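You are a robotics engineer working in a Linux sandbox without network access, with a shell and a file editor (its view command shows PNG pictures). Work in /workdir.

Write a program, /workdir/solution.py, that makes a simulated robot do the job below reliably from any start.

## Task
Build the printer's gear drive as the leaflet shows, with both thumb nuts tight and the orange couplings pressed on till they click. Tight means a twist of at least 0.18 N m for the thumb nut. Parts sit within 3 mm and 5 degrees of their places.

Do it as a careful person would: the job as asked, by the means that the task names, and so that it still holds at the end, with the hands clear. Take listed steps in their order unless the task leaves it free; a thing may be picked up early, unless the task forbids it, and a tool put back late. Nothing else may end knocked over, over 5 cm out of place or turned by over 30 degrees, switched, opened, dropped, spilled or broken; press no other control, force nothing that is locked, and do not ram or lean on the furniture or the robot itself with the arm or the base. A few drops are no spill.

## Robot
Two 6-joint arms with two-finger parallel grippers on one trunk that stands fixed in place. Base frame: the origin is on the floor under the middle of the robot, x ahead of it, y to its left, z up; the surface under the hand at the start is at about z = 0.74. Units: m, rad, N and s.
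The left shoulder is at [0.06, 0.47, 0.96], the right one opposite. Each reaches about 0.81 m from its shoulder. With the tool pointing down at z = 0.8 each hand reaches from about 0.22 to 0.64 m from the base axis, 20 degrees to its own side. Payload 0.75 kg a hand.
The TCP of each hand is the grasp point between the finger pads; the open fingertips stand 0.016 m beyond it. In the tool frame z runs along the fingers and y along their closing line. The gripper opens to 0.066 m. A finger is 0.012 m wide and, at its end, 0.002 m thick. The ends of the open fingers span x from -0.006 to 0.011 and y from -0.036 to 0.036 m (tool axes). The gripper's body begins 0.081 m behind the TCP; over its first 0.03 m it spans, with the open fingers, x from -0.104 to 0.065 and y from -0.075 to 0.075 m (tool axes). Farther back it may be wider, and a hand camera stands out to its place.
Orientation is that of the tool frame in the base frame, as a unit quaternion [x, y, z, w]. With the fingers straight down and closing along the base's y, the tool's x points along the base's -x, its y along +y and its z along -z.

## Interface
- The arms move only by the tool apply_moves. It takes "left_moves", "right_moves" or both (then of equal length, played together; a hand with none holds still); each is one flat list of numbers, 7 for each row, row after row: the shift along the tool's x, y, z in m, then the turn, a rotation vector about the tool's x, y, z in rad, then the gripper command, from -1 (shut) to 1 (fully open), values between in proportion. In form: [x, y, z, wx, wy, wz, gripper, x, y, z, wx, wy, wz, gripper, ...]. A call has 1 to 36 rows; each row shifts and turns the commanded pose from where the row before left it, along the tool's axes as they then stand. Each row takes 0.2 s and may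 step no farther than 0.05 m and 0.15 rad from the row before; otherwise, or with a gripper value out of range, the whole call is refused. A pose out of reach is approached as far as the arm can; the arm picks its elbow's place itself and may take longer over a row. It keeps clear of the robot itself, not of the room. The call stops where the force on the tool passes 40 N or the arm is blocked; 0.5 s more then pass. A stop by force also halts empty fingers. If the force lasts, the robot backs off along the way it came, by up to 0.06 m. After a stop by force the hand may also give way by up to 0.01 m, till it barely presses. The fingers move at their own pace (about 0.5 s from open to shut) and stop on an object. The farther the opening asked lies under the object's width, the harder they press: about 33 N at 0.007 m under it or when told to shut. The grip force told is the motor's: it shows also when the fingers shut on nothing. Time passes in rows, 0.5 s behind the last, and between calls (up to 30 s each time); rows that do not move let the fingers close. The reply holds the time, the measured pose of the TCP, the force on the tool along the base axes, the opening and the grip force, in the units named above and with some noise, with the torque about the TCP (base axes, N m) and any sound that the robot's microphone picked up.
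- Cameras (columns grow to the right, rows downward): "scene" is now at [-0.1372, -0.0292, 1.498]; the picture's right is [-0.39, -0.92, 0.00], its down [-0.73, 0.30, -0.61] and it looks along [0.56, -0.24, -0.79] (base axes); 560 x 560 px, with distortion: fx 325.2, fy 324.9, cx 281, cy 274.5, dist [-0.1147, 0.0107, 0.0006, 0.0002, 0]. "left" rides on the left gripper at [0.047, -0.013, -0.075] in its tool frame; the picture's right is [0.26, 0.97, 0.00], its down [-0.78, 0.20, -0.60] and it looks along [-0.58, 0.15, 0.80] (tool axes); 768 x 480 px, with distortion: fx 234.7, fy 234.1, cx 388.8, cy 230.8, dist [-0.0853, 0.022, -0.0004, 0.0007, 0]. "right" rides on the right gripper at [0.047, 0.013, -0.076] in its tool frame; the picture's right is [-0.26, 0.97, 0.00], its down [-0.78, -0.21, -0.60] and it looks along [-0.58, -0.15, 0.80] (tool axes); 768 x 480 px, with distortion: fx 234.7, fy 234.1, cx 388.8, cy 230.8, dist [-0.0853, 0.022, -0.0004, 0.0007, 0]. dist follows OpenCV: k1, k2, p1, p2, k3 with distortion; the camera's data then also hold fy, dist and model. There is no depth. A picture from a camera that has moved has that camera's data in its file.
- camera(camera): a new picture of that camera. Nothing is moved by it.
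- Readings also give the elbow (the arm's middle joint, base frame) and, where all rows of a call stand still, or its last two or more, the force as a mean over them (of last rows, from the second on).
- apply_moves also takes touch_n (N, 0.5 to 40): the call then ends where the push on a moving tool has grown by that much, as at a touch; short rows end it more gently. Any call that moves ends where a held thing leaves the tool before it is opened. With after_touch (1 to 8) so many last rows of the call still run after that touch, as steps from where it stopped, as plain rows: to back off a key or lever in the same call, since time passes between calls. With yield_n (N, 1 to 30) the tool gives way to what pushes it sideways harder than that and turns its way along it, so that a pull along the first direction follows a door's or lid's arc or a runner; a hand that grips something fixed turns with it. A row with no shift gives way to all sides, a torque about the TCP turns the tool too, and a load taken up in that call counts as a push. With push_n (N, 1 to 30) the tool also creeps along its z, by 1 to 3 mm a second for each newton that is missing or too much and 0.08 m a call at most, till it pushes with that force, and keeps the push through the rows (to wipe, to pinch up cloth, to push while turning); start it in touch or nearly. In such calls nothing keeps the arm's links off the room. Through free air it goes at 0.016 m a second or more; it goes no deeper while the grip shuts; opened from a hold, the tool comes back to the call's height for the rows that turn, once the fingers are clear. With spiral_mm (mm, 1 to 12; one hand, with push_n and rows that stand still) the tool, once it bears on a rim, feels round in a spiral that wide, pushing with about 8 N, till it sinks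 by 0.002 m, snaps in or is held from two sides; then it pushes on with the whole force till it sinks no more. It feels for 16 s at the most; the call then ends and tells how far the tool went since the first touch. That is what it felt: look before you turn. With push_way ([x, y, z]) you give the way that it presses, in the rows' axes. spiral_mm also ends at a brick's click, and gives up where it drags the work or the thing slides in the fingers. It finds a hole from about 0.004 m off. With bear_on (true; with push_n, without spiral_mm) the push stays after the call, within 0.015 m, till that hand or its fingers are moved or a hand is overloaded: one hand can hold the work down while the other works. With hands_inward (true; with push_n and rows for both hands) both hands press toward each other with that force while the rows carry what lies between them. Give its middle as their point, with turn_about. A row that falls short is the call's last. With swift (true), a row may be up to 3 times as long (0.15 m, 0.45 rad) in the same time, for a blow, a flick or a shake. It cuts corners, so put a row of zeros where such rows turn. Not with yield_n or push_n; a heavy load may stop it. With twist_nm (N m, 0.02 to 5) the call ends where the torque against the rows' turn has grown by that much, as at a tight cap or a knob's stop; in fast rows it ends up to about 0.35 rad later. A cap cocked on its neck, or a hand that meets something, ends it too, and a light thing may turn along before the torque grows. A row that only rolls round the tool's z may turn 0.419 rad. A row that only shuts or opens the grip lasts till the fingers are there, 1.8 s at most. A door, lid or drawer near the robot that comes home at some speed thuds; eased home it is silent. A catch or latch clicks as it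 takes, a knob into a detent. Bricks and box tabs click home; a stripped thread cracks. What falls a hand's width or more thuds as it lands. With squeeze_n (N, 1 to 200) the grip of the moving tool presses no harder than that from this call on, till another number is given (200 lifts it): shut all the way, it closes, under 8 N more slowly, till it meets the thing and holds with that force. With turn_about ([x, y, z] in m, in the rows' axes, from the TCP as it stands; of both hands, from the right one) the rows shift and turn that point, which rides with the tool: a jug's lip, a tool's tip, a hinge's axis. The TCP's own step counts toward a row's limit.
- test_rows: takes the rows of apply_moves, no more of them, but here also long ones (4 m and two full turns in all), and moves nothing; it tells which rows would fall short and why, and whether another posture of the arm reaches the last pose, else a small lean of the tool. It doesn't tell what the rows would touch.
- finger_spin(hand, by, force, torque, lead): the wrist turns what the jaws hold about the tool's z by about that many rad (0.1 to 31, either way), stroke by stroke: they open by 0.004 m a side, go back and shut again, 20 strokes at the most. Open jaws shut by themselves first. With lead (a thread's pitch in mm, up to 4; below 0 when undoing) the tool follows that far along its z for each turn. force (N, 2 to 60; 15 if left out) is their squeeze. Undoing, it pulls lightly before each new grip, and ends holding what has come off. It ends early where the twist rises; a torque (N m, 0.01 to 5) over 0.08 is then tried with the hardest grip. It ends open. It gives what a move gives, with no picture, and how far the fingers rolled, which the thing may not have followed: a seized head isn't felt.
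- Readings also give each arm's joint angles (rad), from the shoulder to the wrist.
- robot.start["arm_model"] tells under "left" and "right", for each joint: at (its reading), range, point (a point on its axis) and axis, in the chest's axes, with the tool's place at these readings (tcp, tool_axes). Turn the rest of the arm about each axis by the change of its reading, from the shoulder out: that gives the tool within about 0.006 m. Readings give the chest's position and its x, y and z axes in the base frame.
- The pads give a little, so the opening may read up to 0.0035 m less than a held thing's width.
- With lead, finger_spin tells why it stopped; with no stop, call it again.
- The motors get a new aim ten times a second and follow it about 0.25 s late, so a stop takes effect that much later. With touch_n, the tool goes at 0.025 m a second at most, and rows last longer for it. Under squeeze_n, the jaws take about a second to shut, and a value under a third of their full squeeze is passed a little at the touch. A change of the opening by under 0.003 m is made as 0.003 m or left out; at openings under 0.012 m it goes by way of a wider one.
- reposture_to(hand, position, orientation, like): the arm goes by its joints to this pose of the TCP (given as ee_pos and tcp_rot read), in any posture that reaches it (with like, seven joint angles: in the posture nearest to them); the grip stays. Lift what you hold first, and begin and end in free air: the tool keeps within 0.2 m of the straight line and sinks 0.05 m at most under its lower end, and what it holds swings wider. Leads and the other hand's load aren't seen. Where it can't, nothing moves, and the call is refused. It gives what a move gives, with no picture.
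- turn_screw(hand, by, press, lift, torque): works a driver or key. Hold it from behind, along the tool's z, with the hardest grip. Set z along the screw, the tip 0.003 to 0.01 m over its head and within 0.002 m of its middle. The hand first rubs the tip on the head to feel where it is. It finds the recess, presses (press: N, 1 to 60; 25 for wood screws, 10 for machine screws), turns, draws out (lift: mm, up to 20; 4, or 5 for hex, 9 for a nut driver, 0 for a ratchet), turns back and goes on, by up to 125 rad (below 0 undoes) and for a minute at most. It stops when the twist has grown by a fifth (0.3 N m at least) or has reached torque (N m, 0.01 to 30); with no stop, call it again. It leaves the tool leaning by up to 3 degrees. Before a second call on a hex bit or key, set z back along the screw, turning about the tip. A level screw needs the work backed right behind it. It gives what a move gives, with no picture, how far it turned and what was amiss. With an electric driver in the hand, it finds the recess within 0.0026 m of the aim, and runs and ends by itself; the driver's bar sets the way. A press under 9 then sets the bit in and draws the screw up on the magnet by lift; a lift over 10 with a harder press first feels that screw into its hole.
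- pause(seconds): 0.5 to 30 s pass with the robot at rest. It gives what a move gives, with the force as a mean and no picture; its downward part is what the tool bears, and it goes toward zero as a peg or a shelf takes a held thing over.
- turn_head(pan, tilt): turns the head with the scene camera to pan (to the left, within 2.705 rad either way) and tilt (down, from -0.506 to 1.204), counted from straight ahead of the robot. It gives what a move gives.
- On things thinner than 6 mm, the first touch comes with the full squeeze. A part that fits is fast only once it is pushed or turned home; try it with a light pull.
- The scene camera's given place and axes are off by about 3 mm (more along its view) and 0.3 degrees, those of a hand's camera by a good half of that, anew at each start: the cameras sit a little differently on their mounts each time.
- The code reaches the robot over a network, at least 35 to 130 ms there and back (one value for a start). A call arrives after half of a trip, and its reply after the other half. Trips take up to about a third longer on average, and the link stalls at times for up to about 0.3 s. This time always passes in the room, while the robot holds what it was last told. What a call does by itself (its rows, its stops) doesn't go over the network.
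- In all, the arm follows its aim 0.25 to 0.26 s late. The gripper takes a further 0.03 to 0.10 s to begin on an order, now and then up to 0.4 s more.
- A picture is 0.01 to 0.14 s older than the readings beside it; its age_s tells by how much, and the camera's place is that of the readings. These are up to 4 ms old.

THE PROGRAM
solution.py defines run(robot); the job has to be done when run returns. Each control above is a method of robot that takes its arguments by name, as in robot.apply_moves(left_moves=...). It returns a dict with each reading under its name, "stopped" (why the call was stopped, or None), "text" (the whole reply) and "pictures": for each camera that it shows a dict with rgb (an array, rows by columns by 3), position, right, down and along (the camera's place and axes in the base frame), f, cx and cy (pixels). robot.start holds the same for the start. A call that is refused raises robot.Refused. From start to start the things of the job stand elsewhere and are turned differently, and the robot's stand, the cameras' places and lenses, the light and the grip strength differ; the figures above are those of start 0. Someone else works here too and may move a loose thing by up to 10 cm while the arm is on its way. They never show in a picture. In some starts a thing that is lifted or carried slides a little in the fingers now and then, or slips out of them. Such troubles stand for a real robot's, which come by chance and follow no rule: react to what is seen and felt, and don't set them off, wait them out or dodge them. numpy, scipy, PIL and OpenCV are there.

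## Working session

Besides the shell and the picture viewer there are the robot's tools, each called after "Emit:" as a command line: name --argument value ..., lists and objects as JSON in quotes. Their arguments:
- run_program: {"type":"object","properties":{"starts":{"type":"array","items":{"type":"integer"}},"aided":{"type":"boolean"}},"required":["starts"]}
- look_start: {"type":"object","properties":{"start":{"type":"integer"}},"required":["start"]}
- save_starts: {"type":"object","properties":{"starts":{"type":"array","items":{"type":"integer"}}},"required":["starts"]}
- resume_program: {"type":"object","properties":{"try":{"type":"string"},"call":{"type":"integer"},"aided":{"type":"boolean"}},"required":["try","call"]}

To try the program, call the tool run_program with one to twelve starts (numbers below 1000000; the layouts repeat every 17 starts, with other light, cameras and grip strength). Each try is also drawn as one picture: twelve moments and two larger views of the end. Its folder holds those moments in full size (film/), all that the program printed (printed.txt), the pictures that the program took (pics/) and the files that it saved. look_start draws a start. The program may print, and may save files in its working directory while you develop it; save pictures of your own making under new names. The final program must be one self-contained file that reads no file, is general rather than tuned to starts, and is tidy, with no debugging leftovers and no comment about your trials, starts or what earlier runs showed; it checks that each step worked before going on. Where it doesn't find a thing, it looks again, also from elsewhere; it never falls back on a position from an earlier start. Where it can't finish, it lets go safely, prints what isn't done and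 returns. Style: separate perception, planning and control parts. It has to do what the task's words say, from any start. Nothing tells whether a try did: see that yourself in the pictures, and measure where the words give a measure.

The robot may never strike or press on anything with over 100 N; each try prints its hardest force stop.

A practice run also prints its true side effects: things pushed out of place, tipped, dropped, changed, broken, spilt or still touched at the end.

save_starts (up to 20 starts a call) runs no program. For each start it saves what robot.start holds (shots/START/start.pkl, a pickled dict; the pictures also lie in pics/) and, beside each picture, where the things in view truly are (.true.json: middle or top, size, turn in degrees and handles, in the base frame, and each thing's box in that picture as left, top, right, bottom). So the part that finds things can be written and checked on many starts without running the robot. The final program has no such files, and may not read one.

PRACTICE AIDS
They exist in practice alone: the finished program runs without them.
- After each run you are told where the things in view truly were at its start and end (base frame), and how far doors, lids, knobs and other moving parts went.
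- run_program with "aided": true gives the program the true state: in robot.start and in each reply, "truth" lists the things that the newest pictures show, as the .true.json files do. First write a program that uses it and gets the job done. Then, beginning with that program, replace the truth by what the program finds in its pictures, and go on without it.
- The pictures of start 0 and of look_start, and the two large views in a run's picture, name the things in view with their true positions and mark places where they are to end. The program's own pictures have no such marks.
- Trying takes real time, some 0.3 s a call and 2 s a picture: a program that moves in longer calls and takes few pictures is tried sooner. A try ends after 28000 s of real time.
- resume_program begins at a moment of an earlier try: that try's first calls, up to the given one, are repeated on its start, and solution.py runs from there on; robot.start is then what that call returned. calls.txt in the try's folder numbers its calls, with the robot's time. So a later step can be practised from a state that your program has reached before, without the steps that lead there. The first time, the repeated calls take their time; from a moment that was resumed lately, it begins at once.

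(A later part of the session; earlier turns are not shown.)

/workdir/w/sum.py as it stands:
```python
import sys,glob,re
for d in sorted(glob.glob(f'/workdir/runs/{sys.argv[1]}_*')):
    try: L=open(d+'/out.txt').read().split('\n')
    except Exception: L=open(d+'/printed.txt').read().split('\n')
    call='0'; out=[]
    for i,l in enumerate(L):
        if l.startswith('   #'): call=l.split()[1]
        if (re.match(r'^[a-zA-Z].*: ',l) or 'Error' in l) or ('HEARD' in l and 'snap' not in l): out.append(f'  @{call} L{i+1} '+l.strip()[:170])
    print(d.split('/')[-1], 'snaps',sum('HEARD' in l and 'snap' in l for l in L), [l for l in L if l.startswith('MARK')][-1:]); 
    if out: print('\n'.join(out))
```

Emit:
run_program --starts '[206,207,208,209,210,211,212,213,214,215,216,220]' --aided true

```text
start 206: the program ran to its end; ended at 1337 s after 963 calls; force stops 0; side effects: none; picture: runs/019_start206/film.png
truly, at the start (base frame, m): drive plate middle [0.504, -0.17, 0.778], turned 76.0 degrees; white double gear middle [0.503, 0.038, 0.753], turned 4.0 degrees; black drum gear middle [0.492, -0.401, 0.749], turned -3.0 degrees; yellow idler gear middle [0.484, 0.146, 0.749], turned 104.0 degrees; tall blue gear middle [0.279, -0.16, 0.753], turned 130.0 degrees; red double gear middle [0.606, -0.37, 0.753], turned -100.0 degrees; green fuser gear middle [0.348, 0.021, 0.749], turned -155.0 degrees; yellow idler gear middle [0.466, -0.483, 0.749], turned 59.0 degrees; gear cover middle [0.367, -0.171, 0.745], turned -95.0 degrees; brass spacer middle [0.432, 0.105, 0.755], turned -48.0 degrees; brass spacer middle [0.415, -0.405, 0.755], turned -71.0 degrees; thumb nut middle [0.665, 0.093, 0.747], turned 150.0 degrees; drive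 coupling middle [0.412, 0.011, 0.749], turned -171.0 degrees; thumb nut middle [0.413, -0.508, 0.747], turned -85.0 degrees; drive coupling middle [0.339, -0.351, 0.749], turned 26.0 degrees
truly, at the end (base frame, m): drive plate middle [0.487, -0.26, 0.778], turned 79.0 degrees; white double gear middle [0.474, -0.329, 0.789], turned -25.0 degrees; yellow idler gear middle [0.483, -0.17, 0.794], turned 8.0 degrees; red double gear middle [0.481, -0.211, 0.789], turned -70.0 degrees; yellow idler gear middle [0.467, -0.269, 0.794], turned 101.0 degrees; gear cover middle [0.487, -0.26, 0.809], turned 79.0 degrees; brass spacer middle [0.521, -0.152, 0.789], turned -116.0 degrees; brass spacer middle [0.453, -0.369, 0.789], turned -110.0 degrees; thumb nut middle [0.521, -0.152, 0.813], turned -21.0 degrees; drive coupling middle [0.511, -0.194, 0.815], turned 143.0 degrees; thumb nut middle [0.453, -0.369, 0.813], turned 54.0 degrees; drive coupling middle [0.492, -0.299, 0.815], turned -8.0 degrees

start 207: the program ran to its end; ended at 1494 s after 993 calls; force stops 0; side effects: none; picture: runs/019_start207/film.png
truly, at the start (base frame, m): drive plate middle [0.523, -0.155, 0.778], turned 99.0 degrees; white double gear middle [0.414, 0.072, 0.753], turned 63.0 degrees; black drum gear middle [0.291, -0.49, 0.749], turned -45.0 degrees; yellow idler gear middle [0.296, 0.14, 0.749], turned 4.0 degrees; tall blue gear middle [0.594, -0.426, 0.753], turned 151.0 degrees; red double gear middle [0.528, -0.354, 0.753], turned -31.0 degrees; green fuser gear middle [0.41, 0.284, 0.749], turned -50.0 degrees; yellow idler gear middle [0.634, -0.367, 0.749], turned 7.0 degrees; gear cover middle [0.311, -0.09, 0.745], turned -95.0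 degrees; brass spacer middle [0.335, 0.069, 0.755], turned -12.0 degrees; brass spacer middle [0.621, -0.249, 0.755], turned 162.0 degrees; thumb nut middle [0.57, 0.225, 0.747], turned 161.0 degrees; drive coupling middle [0.286, 0.227, 0.749], turned 74.0 degrees; thumb nut middle [0.452, -0.514, 0.747], turned 15.0 degrees; drive coupling middle [0.506, -0.478, 0.749], turned -52.0 degrees
truly, at the end (base frame, m): drive plate middle [0.463, -0.204, 0.778], turned 109.0 degrees; white double gear middle [0.486, -0.27, 0.789], turned 81.0 degrees; black drum gear middle [0.487, -0.236, 0.794], turned 9.0 degrees; yellow idler gear middle [0.414, -0.129, 0.794], turned 66.0 degrees; tall blue gear middle [0.458, -0.195, 0.789], turned 174.0 degrees; red double gear middle [0.433, -0.165, 0.789], turned 1.0 degrees; green fuser gear middle [0.45, -0.136, 0.794], turned -99.0 degrees; yellow idler gear middle [0.451, -0.222, 0.794], turned -75.0 degrees; gear cover middle [0.463, -0.204, 0.809], turned 109.0 degrees; brass spacer middle [0.437, -0.093, 0.789], turned 75.0 degrees; thumb nut middle [0.438, -0.094, 0.813], turned 64.0 degrees; drive coupling middle [0.657, -0.051, 0.75], turned 168.0 degrees; thumb nut middle [0.488, -0.315, 0.813], turned 5.0 degrees; drive coupling middle [0.487, -0.236, 0.815], turned -35.0 degrees; gear chart middle [0.746, -0.529, 0.816], turned -85.0 degrees

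start 208: the program ran to its end; ended at 857 s after 657 calls; force stops 0; side effects: none; picture: runs/019_start208/film.png
truly, at the start (base frame, m): drive plate middle [0.501, -0.205, 0.778], turned -94.0 degrees; white double gear middle [0.613, 0.075, 0.753], turned 56.0 degrees; black drum gear middle [0.615, -0.203, 0.749], turned -104.0 degrees; yellow idler gear middle [0.376, 0.132, 0.749], turned 58.0 degrees; tall blue gear middle [0.562, -0.467, 0.753], turned 56.0 degrees; red double gear middle [0.468, -0.393, 0.753], turned 118.0 degrees; green fuser gear middle [0.524, 0.055, 0.749], turned -160.0 degrees; yellow idler gear middle [0.321, -0.519, 0.749], turned -158.0 degrees; gear cover middle [0.348, -0.173, 0.745], turned -78.0 degrees; brass spacer middle [0.337, 0.264, 0.755], turned 53.0 degrees; brass spacer middle [0.625, -0.262, 0.755], turned 59.0 degrees; thumb nut middle [0.63, -0.069, 0.747], turned 164.0 degrees; drive coupling middle [0.434, 0.216, 0.749], turned 52.0 degrees; thumb nut middle [0.518, -0.527, 0.747], turned 149.0 degrees; drive coupling middle [0.401, -0.44, 0.749], turned -169.0 degrees; leaflet middle [0.77, -0.181, 0.873], turned -89.0 degrees
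truly, at the end (base frame, m): drive plate middle [0.486, -0.241, 0.778], turned -97.0 degrees; white double gear middle [0.494, -0.171, 0.789], turned 12.0 degrees; black drum gear middle [0.478, -0.202, 0.794], turned -101.0 degrees; green fuser gear middle [0.466, -0.308, 0.794], turned 139.0 degrees; gear cover middle [0.487, -0.241, 0.811], turned -97.0 degrees; brass spacer middle [0.513, -0.13, 0.789], turned 7.0 degrees; brass spacer middle [0.459, -0.351, 0.789], turned 34.0 degrees; thumb nut middle [0.63, -0.069, 0.747], turned 164.0 degrees; drive coupling middle [0.434, 0.216, 0.749], turned 52.0 degrees; thumb nut middle [0.554, -0.031, 0.747], turned 61.0 degrees; drive coupling middle [0.401, -0.44, 0.749], turned -169.0 degrees; gear chart middle [0.72, -0.584, 0.816], turned -103.0 degrees

start 209: the program ran to its end; ended at 1065 s after 772 calls; force stops 0; side effects: none; picture: runs/019_start209/film.png
truly, at the start (base frame, m): drive plate middle [0.546, -0.149, 0.778], turned 85.0 degrees; white double gear middle [0.585, 0.041, 0.753], turned 41.0 degrees; black drum gear middle [0.378, -0.306, 0.749], turned 108.0 degrees; yellow idler gear middle [0.432, 0.103, 0.749], turned -77.0 degrees; tall blue gear middle [0.377, -0.471, 0.753], turned 98.0 degrees; red double gear middle [0.479, -0.481, 0.753], turned -118.0 degrees; green fuser gear middle [0.295, -0.046, 0.749], turned -67.0 degrees; yellow idler gear middle [0.335, -0.223, 0.749], turned 112.0 degrees; gear cover middle [0.419, -0.11, 0.745], turned -94.0 degrees; brass spacer middle [0.445, 0.203, 0.755], turned 36.0 degrees; brass spacer middle [0.363, -0.539, 0.755], turned -11.0 degrees; thumb nut middle [0.495, 0.126, 0.747], turned -166.0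 degrees; drive coupling middle [0.471, 0.047, 0.749], turned 80.0 degrees; drive coupling middle [0.383, -0.375, 0.749], turned -108.0 degrees
truly, at the end (base frame, m): drive plate middle [0.522, -0.312, 0.778], turned 85.0 degrees; white double gear middle [0.515, -0.382, 0.789], turned -15.0 degrees; yellow idler gear middle [0.51, -0.223, 0.794], turned -156.0 degrees; red double gear middle [0.512, -0.264, 0.789], turned -98.0 degrees; yellow idler gear middle [0.503, -0.323, 0.794], turned 115.0 degrees; gear cover middle [0.522, -0.312, 0.809], turned 84.0 degrees; brass spacer middle [0.498, -0.423, 0.789], turned 7.0 degrees; thumb nut middle [0.545, -0.201, 0.813], turned -89.0 degrees; drive coupling middle [0.539, -0.245, 0.816], turned 14.0 degrees; thumb nut middle [0.498, -0.424, 0.813], turned -167.0 degrees; drive coupling middle [0.53, -0.351, 0.815], turned -129.0 degrees

start 210: the program ran to its end; ended at 1230 s after 872 calls; force stops 0; side effects: none; picture: runs/019_start210/film.png
truly, at the start (base frame, m): drive plate middle [0.515, -0.285, 0.778], turned 96.0 degrees; white double gear middle [0.419, 0.18, 0.753], turned -140.0 degrees; black drum gear middle [0.391, -0.344, 0.749], turned -46.0 degrees; yellow idler gear middle [0.384, 0.264, 0.749], turned 138.0 degrees; tall blue gear middle [0.466, -0.011, 0.753], turned 73.0 degrees; red double gear middle [0.36, -0.522, 0.753], turned -53.0 degrees; green fuser gear middle [0.342, 0.054, 0.749], turned -165.0 degrees; yellow idler gear middle [0.407, -0.045, 0.749], turned 38.0 degrees; gear cover middle [0.277, -0.12, 0.745], turned -94.0 degrees; brass spacer middle [0.504, 0.028, 0.755], turned 166.0 degrees; brass spacer middle [0.396, -0.267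, 0.755], turned 92.0 degrees; thumb nut middle [0.546, -0.114, 0.747], turned -167.0 degrees; drive coupling middle [0.522, 0.213, 0.749], turned 129.0 degrees; thumb nut middle [0.269, -0.319, 0.747], turned 76.0 degrees; drive coupling middle [0.264, -0.387, 0.749], turned 14.0 degrees; leaflet middle [0.724, -0.096, 0.873], turned -88.0 degrees
truly, at the end (base frame, m): drive plate middle [0.507, -0.278, 0.778], turned 94.0 degrees; white double gear middle [0.513, -0.348, 0.789], turned -148.0 degrees; yellow idler gear middle [0.479, -0.192, 0.794], turned 60.0 degrees; red double gear middle [0.488, -0.232, 0.789], turned -18.0 degrees; yellow idler gear middle [0.49, -0.292, 0.794], turned 41.0 degrees; gear cover middle [0.507, -0.278, 0.809], turned 94.0 degrees; thumb nut middle [0.511, -0.164, 0.813], turned 101.0 degrees; drive coupling middle [0.512, -0.208, 0.815], turned 49.0 degrees; thumb nut middle [0.503, -0.392, 0.813], turned 4.0 degrees; drive coupling middle [0.521, -0.314, 0.816], turned 23.0 degrees; gear chart middle [0.738, -0.51, 0.816], turned -94.0 degrees

start 211: the program ran to its end; ended at 1110 s after 809 calls; force stops 0; side effects: none; picture: runs/019_start211/film.png
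truly, at the start (base frame, m): drive plate middle [0.527, -0.161, 0.778], turned 92.0 degrees; white double gear middle [0.456, 0.149, 0.753], turned 173.0 degrees; black drum gear middle [0.593, -0.453, 0.749], turned 55.0 degrees; yellow idler gear middle [0.42, 0.061, 0.749], turned 160.0 degrees; tall blue gear middle [0.37, -0.294, 0.753], turned -74.0 degrees; red double gear middle [0.496, -0.405, 0.753], turned -16.0 degrees; green fuser gear middle [0.531, 0.016, 0.749], turned 69.0 degrees; yellow idler gear middle [0.297, -0.301, 0.749], turned -26.0 degrees; gear cover middle [0.318, -0.022, 0.745], turned -76.0 degrees; brass spacer middle [0.293, 0.262, 0.755], turned -174.0 degrees; brass spacer middle [0.381, -0.243, 0.755], turned -44.0 degrees; thumb nut middle [0.503, 0.248, 0.747], turned -70.0 degrees; drive coupling middle [0.327, 0.222, 0.749], turned -86.0 degrees; thumb nut middle [0.618, -0.157, 0.747], turned -110.0 degrees; drive coupling middle [0.49, -0.539, 0.749], turned -177.0 degrees
truly, at the end (base frame, m): drive plate middle [0.472, -0.219, 0.778], turned 98.0 degrees; white double gear middle [0.482, -0.288, 0.789], turned 172.0 degrees; yellow idler gear middle [0.44, -0.134, 0.794], turned 104.0 degrees; red double gear middle [0.451, -0.174, 0.789], turned 4.0 degrees; yellow idler gear middle [0.457, -0.233, 0.794], turned -4.0 degrees; gear cover middle [0.473, -0.219, 0.809], turned 98.0 degrees; brass spacer middle [0.474, -0.332, 0.789], turned -51.0 degrees; thumb nut middle [0.475, -0.332, 0.813], turned -179.0 degrees; drive coupling middle [0.474, -0.149, 0.815], turned -145.0 degrees; thumb nut middle [0.47, -0.105, 0.813], turned 25.0 degrees; drive coupling middle [0.489, -0.254, 0.816], turned -158.0 degrees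; gear chart middle [0.776, -0.488, 0.816], turned -116.0 degrees

start 212: the program ran to its end; ended at 1215 s after 808 calls; force stops 0; side effects: none; picture: runs/019_start212/film.png
truly, at the start (base frame, m): drive plate middle [0.494, -0.223, 0.778], turned -100.0 degrees; white double gear middle [0.554, 0.116, 0.753], turned 89.0 degrees; black drum gear middle [0.634, -0.44, 0.749], turned -3.0 degrees; yellow idler gear middle [0.526, 0.187, 0.749], turned -47.0 degrees; tall blue gear middle [0.547, -0.47, 0.753], turned 124.0 degrees; red double gear middle [0.592, -0.587, 0.753], turned -46.0 degrees; green fuser gear middle [0.417, 0.03, 0.749], turned 152.0 degrees; yellow idler gear middle [0.56, -0.403, 0.749], turned -88.0 degrees; gear cover middle [0.328, -0.148, 0.745], turned -93.0 degrees; brass spacer middle [0.493, -0.033, 0.755], turned 151.0 degrees; brass spacer middle [0.43, -0.425, 0.755], turned 64.0 degrees; thumb nut middle [0.311, 0.087, 0.747], turned -99.0 degrees; drive coupling middle [0.405, 0.1, 0.749], turned 11.0 degrees; thumb nut middle [0.468, -0.525, 0.747], turned -145.0 degrees; drive coupling middle [0.505, -0.622, 0.749], turned 0.0 degrees
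truly, at the end (base frame, m): drive plate middle [0.481, -0.23, 0.778], turned -101.0 degrees; white double gear middle [0.494, -0.16, 0.789], turned 38.0 degrees; black drum gear middle [0.476, -0.19, 0.794], turned 22.0 degrees; green fuser gear middle [0.457, -0.295, 0.794], turned 117.0 degrees; gear cover middle [0.48, -0.229, 0.809], turned -101.0 degrees; brass spacer middle [0.446, -0.338, 0.789], turned 119.0 degrees; brass spacer middle [0.515, -0.121, 0.789], turned 104.0 degrees; thumb nut middle [0.446, -0.338, 0.813], turned 37.0 degrees; drive coupling middle [0.476, -0.191, 0.815], turned -71.0 degrees; thumb nut middle [0.515, -0.121, 0.813], turned 170.0 degrees; drive coupling middle [0.478, -0.223, 0.815], turned 8.0 degrees; gear chart middle [0.768, -0.576, 0.816], turned -101.0 degrees

start 213: the program ran to its end; ended at 686 s after 511 calls; force stops 0; side effects: none; picture: runs/019_start213/film.png
truly, at the start (base frame, m): drive plate middle [0.414, -0.101, 0.778], turned -87.0 degrees; white double gear middle [0.314, 0.209, 0.753], turned 132.0 degrees; black drum gear middle [0.275, -0.465, 0.749], turned 0.0 degrees; yellow idler gear middle [0.514, 0.045, 0.749], turned 37.0 degrees; tall blue gear middle [0.507, -0.093, 0.753], turned 157.0 degrees; red double gear middle [0.259, -0.331, 0.753], turned 3.0 degrees; green fuser gear middle [0.411, 0.118, 0.749], turned 75.0 degrees; yellow idler gear middle [0.431, -0.343, 0.749], turned -157.0 degrees; gear cover middle [0.243, -0.146, 0.745], turned -83.0 degrees; brass spacer middle [0.326, 0.044, 0.755], turned 119.0 degrees; brass spacer middle [0.313, -0.393, 0.755], turned -162.0 degrees; drive coupling middle [0.329, 0.306, 0.749], turned 107.0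 degrees; thumb nut middle [0.376, -0.296, 0.747], turned 180.0 degrees; drive coupling middle [0.41, -0.448, 0.749], turned 93.0 degrees; leaflet middle [0.679, -0.084, 0.873], turned -89.0 degrees
truly, at the end (base frame, m): drive plate middle [0.375, -0.131, 0.778], turned -93.0 degrees; white double gear middle [0.378, -0.061, 0.789], turned -142.0 degrees; black drum gear middle [0.364, -0.093, 0.794], turned 70.0 degrees; yellow idler gear middle [0.391, -0.22, 0.794], turned -71.0 degrees; tall blue gear middle [0.376, -0.142, 0.789], turned 164.0 degrees; red double gear middle [0.388, -0.179, 0.789], turned 14.0 degrees; green fuser gear middle [0.361, -0.2, 0.794], turned 154.0 degrees; yellow idler gear middle [0.393, -0.12, 0.794], turned -116.0 degrees; gear cover middle [0.243, -0.146, 0.745], turned -83.0 degrees; brass spacer middle [0.394, -0.019, 0.789], turned 124.0 degrees; brass spacer middle [0.356, -0.244, 0.789], turned -125.0 degrees; drive coupling middle [0.329, 0.306, 0.749], turned 107.0 degrees; thumb nut middle [0.376, -0.296, 0.747], turned 180.0 degrees; drive coupling middle [0.41, -0.448, 0.749], turned 93.0 degrees; gear chart middle [0.662, -0.497, 0.816], turned -97.0 degrees

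start 214: the program ran to its end; ended at 1075 s after 750 calls; force stops 0; side effects: none; picture: runs/019_start214/film.png
truly, at the start (base frame, m): drive plate middle [0.557, -0.222, 0.778], turned -101.0 degrees; white double gear middle [0.481, 0.014, 0.753], turned 159.0 degrees; black drum gear middle [0.453, -0.443, 0.749], turned -44.0 degrees; yellow idler gear middle [0.333, 0.128, 0.749], turned 70.0 degrees; tall blue gear middle [0.314, -0.562, 0.753], turned 71.0 degrees; red double gear middle [0.575, -0.49, 0.753], turned 88.0 degrees; green fuser gear middle [0.337, -0.031, 0.749], turned 132.0 degrees; yellow idler gear middle [0.597, -0.585, 0.749], turned 142.0 degrees; gear cover middle [0.375, -0.222, 0.745], turned 96.0 degrees; brass spacer middle [0.508, -0.054, 0.755], turned 166.0 degrees; brass spacer middle [0.387, -0.555, 0.755], turned -71.0 degrees; thumb nut middle [0.425, 0.085, 0.747], turned 86.0 degrees; drive coupling middle [0.543, -0.009, 0.749], turned 176.0 degrees; thumb nut middle [0.322, -0.393, 0.747], turned -138.0 degrees; drive coupling middle [0.287, -0.48, 0.749], turned -146.0 degrees
truly, at the end (base frame, m): drive plate middle [0.515, -0.301, 0.778], turned -111.0 degrees; white double gear middle [0.539, -0.235, 0.789], turned 140.0 degrees; black drum gear middle [0.516, -0.262, 0.794], turned -21.0 degrees; green fuser gear middle [0.479, -0.361, 0.794], turned 91.0 degrees; gear cover middle [0.515, -0.302, 0.809], turned -111.0 degrees; brass spacer middle [0.567, -0.201, 0.789], turned -36.0 degrees; thumb nut middle [0.462, -0.402, 0.813], turned 110.0 degrees; drive coupling middle [0.479, -0.362, 0.815], turned 111.0 degrees; thumb nut middle [0.567, -0.2, 0.813], turned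 156.0 degrees; drive coupling middle [0.517, -0.262, 0.815], turned -163.0 degrees; gear chart middle [0.756, -0.571, 0.816], turned -102.0 degrees

start 215: the program ran to its end; ended at 1572 s after 1042 calls; force stops 2, the hardest at 40 N; side effects: none; picture: runs/019_start215/film.png
truly, at the start (base frame, m): drive plate middle [0.5, -0.18, 0.778], turned -90.0 degrees; white double gear middle [0.32, 0.101, 0.753], turned -41.0 degrees; black drum gear middle [0.405, -0.616, 0.749], turned 59.0 degrees; yellow idler gear middle [0.452, -0.01, 0.749], turned 164.0 degrees; tall blue gear middle [0.394, -0.356, 0.753], turned 81.0 degrees; red double gear middle [0.499, -0.43, 0.753], turned -44.0 degrees; green fuser gear middle [0.604, -0.23, 0.749], turned -50.0 degrees; yellow idler gear middle [0.518, -0.348, 0.749], turned 77.0 degrees; gear cover middle [0.325, -0.112, 0.745], turned -77.0 degrees; brass spacer middle [0.477, 0.097, 0.755], turned -179.0 degrees; brass spacer middle [0.603, -0.363, 0.755], turned 20.0 degrees; thumb nut middle [0.474, 0.045, 0.747], turned -96.0 degrees; drive coupling middle [0.632, -0.075, 0.749], turned -59.0 degrees; thumb nut middle [0.528, -0.511, 0.747], turned 126.0 degrees; drive coupling middle [0.299, -0.41, 0.749], turned 85.0 degrees
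truly, at the end (base frame, m): drive plate middle [0.462, -0.238, 0.778], turned -97.0 degrees; white double gear middle [0.471, -0.169, 0.789], turned 7.0 degrees; black drum gear middle [0.455, -0.2, 0.794], turned 116.0 degrees; yellow idler gear middle [0.473, -0.328, 0.794], turned 117.0 degrees; green fuser gear middle [0.443, -0.305, 0.794], turned -90.0 degrees; gear cover middle [0.462, -0.238, 0.809], turned -97.0 degrees; brass spacer middle [0.436, -0.349, 0.789], turned 170.0 degrees; brass spacer middle [0.489, -0.127, 0.789], turned 55.0 degrees; thumb nut middle [0.436, -0.349, 0.813], turned 164.0 degrees; drive coupling middle [0.395, -0.026, 0.749], turned -62.0 degrees; thumb nut middle [0.489, -0.128, 0.813], turned 97.0 degrees; drive coupling middle [0.455, -0.2, 0.816], turned 64.0 degrees; gear chart middle [0.714, -0.588, 0.816], turned -105.0 degrees

start 216: the program ran to its end; ended at 1186 s after 825 calls; force stops 0; side effects: none; picture: runs/019_start216/film.png
truly, at the start (base frame, m): drive plate middle [0.496, -0.106, 0.778], turned -92.0 degrees; white double gear middle [0.61, 0.16, 0.753], turned 120.0 degrees; black drum gear middle [0.544, -0.352, 0.749], turned -138.0 degrees; yellow idler gear middle [0.348, 0.218, 0.749], turned -104.0 degrees; tall blue gear middle [0.622, -0.305, 0.753], turned 8.0 degrees; red double gear middle [0.456, -0.289, 0.753], turned 103.0 degrees; green fuser gear middle [0.362, 0.114, 0.749], turned -15.0 degrees; yellow idler gear middle [0.444, -0.454, 0.749], turned 77.0 degrees; gear cover middle [0.34, -0.119, 0.745], turned -82.0 degrees; brass spacer middle [0.494, 0.07, 0.755], turned -50.0 degrees; brass spacer middle [0.428, -0.352, 0.755], turned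 -54.0 degrees; thumb nut middle [0.596, 0.037, 0.747], turned -158.0 degrees; drive coupling middle [0.434, 0.122, 0.749], turned 10.0 degrees; thumb nut middle [0.412, -0.553, 0.747], turned 169.0 degrees; drive coupling middle [0.337, -0.37, 0.749], turned -157.0 degrees; leaflet middle [0.77, -0.153, 0.873], turned -86.0 degrees
truly, at the end (base frame, m): drive plate middle [0.472, -0.215, 0.778], turned -111.0 degrees; white double gear middle [0.497, -0.149, 0.789], turned 83.0 degrees; black drum gear middle [0.474, -0.175, 0.794], turned -125.0 degrees; yellow idler gear middle [0.46, -0.304, 0.794], turned -121.0 degrees; red double gear middle [0.469, -0.264, 0.789], turned 76.0 degrees; green fuser gear middle [0.436, -0.275, 0.794], turned 57.0 degrees; gear cover middle [0.472, -0.214, 0.809], turned -111.0 degrees; brass spacer middle [0.419, -0.315, 0.789], turned -96.0 degrees; brass spacer middle [0.525, -0.114, 0.789], turned 0.0 degrees; thumb nut middle [0.419, -0.315, 0.813], turned 86.0 degrees; drive coupling middle [0.434, 0.122, 0.749], turned 10.0 degrees; thumb nut middle [0.525, -0.114, 0.813], turned 117.0 degrees; drive coupling middle [0.337, -0.37, 0.749], turned -157.0 degrees; gear chart middle [0.718, -0.588, 0.816], turned -117.0 degrees

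start 220: the program ran to its end; ended at 1142 s after 834 calls; force stops 0; side effects: none; picture: runs/019_start220/film.png
truly, at the start (base frame, m): drive plate middle [0.522, -0.229, 0.778], turned -61.0 degrees; white double gear middle [0.438, 0.142, 0.753], turned -145.0 degrees; black drum gear middle [0.604, -0.485, 0.749], turned 81.0 degrees; yellow idler gear middle [0.467, -0.005, 0.749], turned -146.0 degrees; tall blue gear middle [0.525, -0.573, 0.753], turned -50.0 degrees; red double gear middle [0.525, -0.454, 0.753], turned -10.0 degrees; green fuser gear middle [0.544, -0.009, 0.749], turned 28.0 degrees; yellow idler gear middle [0.437, -0.606, 0.749], turned -143.0 degrees; gear cover middle [0.328, -0.172, 0.745], turned -81.0 degrees; brass spacer middle [0.535, 0.045, 0.755], turned 2.0 degrees; brass spacer middle [0.528, -0.395, 0.755], turned -143.0 degrees; thumb nut middle [0.403, 0.03, 0.747], turned 100.0 degrees; drive coupling middle [0.291, 0.217, 0.749], turned 67.0 degrees; thumb nut middle [0.423, -0.471, 0.747], turned 102.0 degrees; drive coupling middle [0.331, -0.36, 0.749], turned -98.0 degrees
truly, at the end (base frame, m): drive plate middle [0.523, -0.231, 0.778], turned -61.0 degrees; white double gear middle [0.489, -0.169, 0.789], turned -158.0 degrees; black drum gear middle [0.494, -0.203, 0.794], turned 90.0 degrees; green fuser gear middle [0.547, -0.296, 0.794], turned 11.0 degrees; gear cover middle [0.523, -0.23, 0.809], turned -61.0 degrees; brass spacer middle [0.48, -0.126, 0.789], turned -173.0 degrees; thumb nut middle [0.566, -0.336, 0.813], turned 43.0 degrees; drive coupling middle [0.547, -0.296, 0.816], turned 15.0 degrees; thumb nut middle [0.48, -0.125, 0.813], turned -96.0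 degrees; drive coupling middle [0.494, -0.204, 0.815], turned -91.0 degrees; gear chart middle [0.764, -0.565, 0.816], turned -107.0 degrees
```

```bash
cd /workdir && python3 w/sum.py 019 | cut -c1-260 | head -150; wc -l src/*
```

```text
019_start206 snaps 2 ['MARK 963']
  @492 L362 thumb nut at the pinion's end: the right arm stopped in row 3 (right hand): the held thing left the tool; the commanded pose is now the measured one
  @635 L415 thumb nut at the other end: the right arm stopped in row 6 (right hand): the held thing left the tool; the commanded pose is now the measured one
  @827 L535 coupling of the green gear: the orange coupling has slid in the fingers
  @908 L594 coupling of the green gear: the coupling of the green gear did not click
019_start207 snaps 1 ['MARK 993']
  @511 L331 thumb nut at the pinion's end: the right arm stopped in row 8 (right hand): the held thing left the tool; the commanded pose is now the measured one
  @607 L395 thumb nut at the other end: the thumb nut is not where it was seen
  @673 L433 thumb nut at the other end: the right arm stopped in row 6 (right hand): the held thing left the tool; the commanded pose is now the measured one
  @804 L517 coupling of the black gear: the coupling of the black gear did not find its pin
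  @901 L580 HEARD 911 thud
  @914 L583 coupling of the green gear: the coupling of the green gear is not on its shaft
  @940 L603 coupling of the green gear: no hand gets at the orange coupling
  @966 L623 coupling of the green gear: no hand gets at the orange coupling
  @992 L643 coupling of the green gear: no hand gets at the orange coupling
  @992 L645 Stopped: coupling of the green gear failed 4 times. Not done: coupling of the green gear.
019_start208 snaps 0 ['MARK 657']
  @259 L157 white gear: the white gear has slid in the fingers
  @551 L354 thumb nut at the pinion's end: the nut came off its stud
  @591 L377 thumb nut at the pinion's end: the thumb nut is not where it was seen
  @622 L400 thumb nut at the pinion's end: the thumb nut is not where it was seen
  @653 L423 thumb nut at the pinion's end: the thumb nut is not where it was seen
  @653 L425 Stopped: thumb nut at the pinion's end failed 4 times. Not done: thumb nut at the pinion's end; thumb nut at the other end; coupling of the black gear; coupling of the gr
019_start209 snaps 2 ['MARK 772']
  @170 L112 blue gear: the blue gear is not where it was seen
  @493 L341 thumb nut at the pinion's end: the right arm stopped in row 6 (right hand): the held thing left the tool; the commanded pose is now the measured one
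  @584 L399 thumb nut at the other end: the thumb nut is not where it was seen
019_start210 snaps 2 ['MARK 872']
  @360 L234 black gear: the black gear has slid in the fingers
  @470 L316 thumb nut at the pinion's end: the right arm stopped in row 6 (right hand): the held thing left the tool; the commanded pose is now the measured one
  @564 L371 thumb nut at the pinion's end: the plate is not where it was
  @674 L448 thumb nut at the other end: the right arm stopped in row 5 (right hand): the held thing left the tool; the commanded pose is now the measured one
019_start211 snaps 2 ['MARK 809']
  @505 L343 thumb nut at the pinion's end: the right arm stopped in row 6 (right hand): the held thing left the tool; the commanded pose is now the measured one
  @598 L403 thumb nut at the other end: the thumb nut is not where it was seen
019_start212 snaps 1 ['MARK 808']
  @420 L296 thumb nut at the pinion's end: the right arm stopped in row 6 (right hand): the held thing left the tool; the commanded pose is now the measured one
  @510 L348 thumb nut at the other end: the thumb nut is not where it was seen
  @661 L440 coupling of the black gear: the coupling of the black gear is not on its shaft
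  @735 L487 coupling of the green gear: no orange coupling is in sight
  @759 L505 coupling of the green gear: no orange coupling is in sight
  @783 L523 coupling of the green gear: no orange coupling is in sight
  @807 L541 coupling of the green gear: no orange coupling is in sight
  @807 L543 Stopped: coupling of the green gear failed 4 times. Not done: coupling of the green gear.
019_start213 snaps 0 ['MARK 511']
  @290 L197 outer yellow gear: the yellow gear has slid in the fingers
  @435 L289 cover: the hand does not get at the cover
  @462 L306 cover: the hand does not get at the cover
  @486 L323 cover: the hand does not get at the cover
  @510 L340 cover: the hand does not get at the cover
  @510 L342 Stopped: cover failed 4 times. Not done: cover; thumb nut at the pinion's end; thumb nut at the other end; coupling of the black gear; coupling of the green gear.
019_start214 snaps 2 ['MARK 750']
  @295 L197 middle yellow gear: the yellow gear is not where it was seen
  @499 L344 thumb nut at the pinion's end: the right arm stopped in row 7 (right hand): the held thing left the tool; the commanded pose is now the measured one
019_start215 snaps 1 ['MARK 1042']
  @108 L66 spacer at the pinion's end: the brass spacer has slid in the fingers
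  @233 L143 spacer at the other end: the brass spacer has slid in the fingers
  @634 L426 thumb nut at the pinion's end: the right arm stopped in row 8 (right hand): the held thing left the tool; the commanded pose is now the measured one
  @780 L525 thumb nut at the other end: the thumb nut is not where it was seen
  @846 L562 thumb nut at the other end: the right arm stopped in row 7 (right hand): the held thing left the tool; the commanded pose is now the measured one
  @990 L649 coupling of the green gear: the fingers met something above the orange coupling
  @1030 L663 coupling of the green gear: the plate is not where it was
  @1038 L668 coupling of the green gear: the right arm stopped in row 10 (right hand): the force on the tool passed its limit at 40 N (the readings are from after the stop); the comma
  @1038 L670 coupling of the green gear: the right arm stopped in row 3 (right hand): the force on the tool passed its limit at 40 N (the readings are from after the stop); the comman
  @1038 L672 Stopped: coupling of the green gear failed 4 times. Not done: coupling of the green gear.
019_start216 snaps 0 ['MARK 825']
  @98 L64 bringing the plate within reach: the right arm stopped in row 1 (right hand): the held thing left the tool; the commanded pose is now the measured one
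  @541 L356 thumb nut at the pinion's end: the right arm stopped in row 7 (right hand): the held thing left the tool; the commanded pose is now the measured one
  @641 L414 thumb nut at the other end: the thumb nut is not where it was seen
  @671 L434 thumb nut at the other end: the thumb nut is not where it was seen
  @740 L478 thumb nut at the other end: the right arm stopped in row 6 (right hand): the held thing left the tool; the commanded pose is now the measured one
  @773 L520 thumb nut at the other end: the right arm stopped in row 7 (right hand): the held thing left the tool; the commanded pose is now the measured one
  @773 L522 Stopped: thumb nut at the other end failed 4 times. Not done: thumb nut at the other end; coupling of the black gear; coupling of the green gear.
019_start220 snaps 2 ['MARK 834']
  @202 L150 red gear: the red gear did not find its pin
  @324 L225 middle yellow gear: the yellow gear is not where it was seen
  @665 L460 thumb nut at the other end: the right arm stopped in row 6 (right hand): the held thing left the tool; the commanded pose is now the measured one
    22 src/10_head.py
   169 src/20_geometry.py
   127 src/30_model.py
   224 src/40_view.py
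    96 src/42_sheets.py
    85 src/45_calibration.py
   220 src/50_parts.py
    99 src/55_layout.py
    30 src/60_plan.py
   207 src/62_grasps.py
   180 src/70_arm.py
   260 src/80_job.py
   359 src/85_steps.py
  2078 total
```

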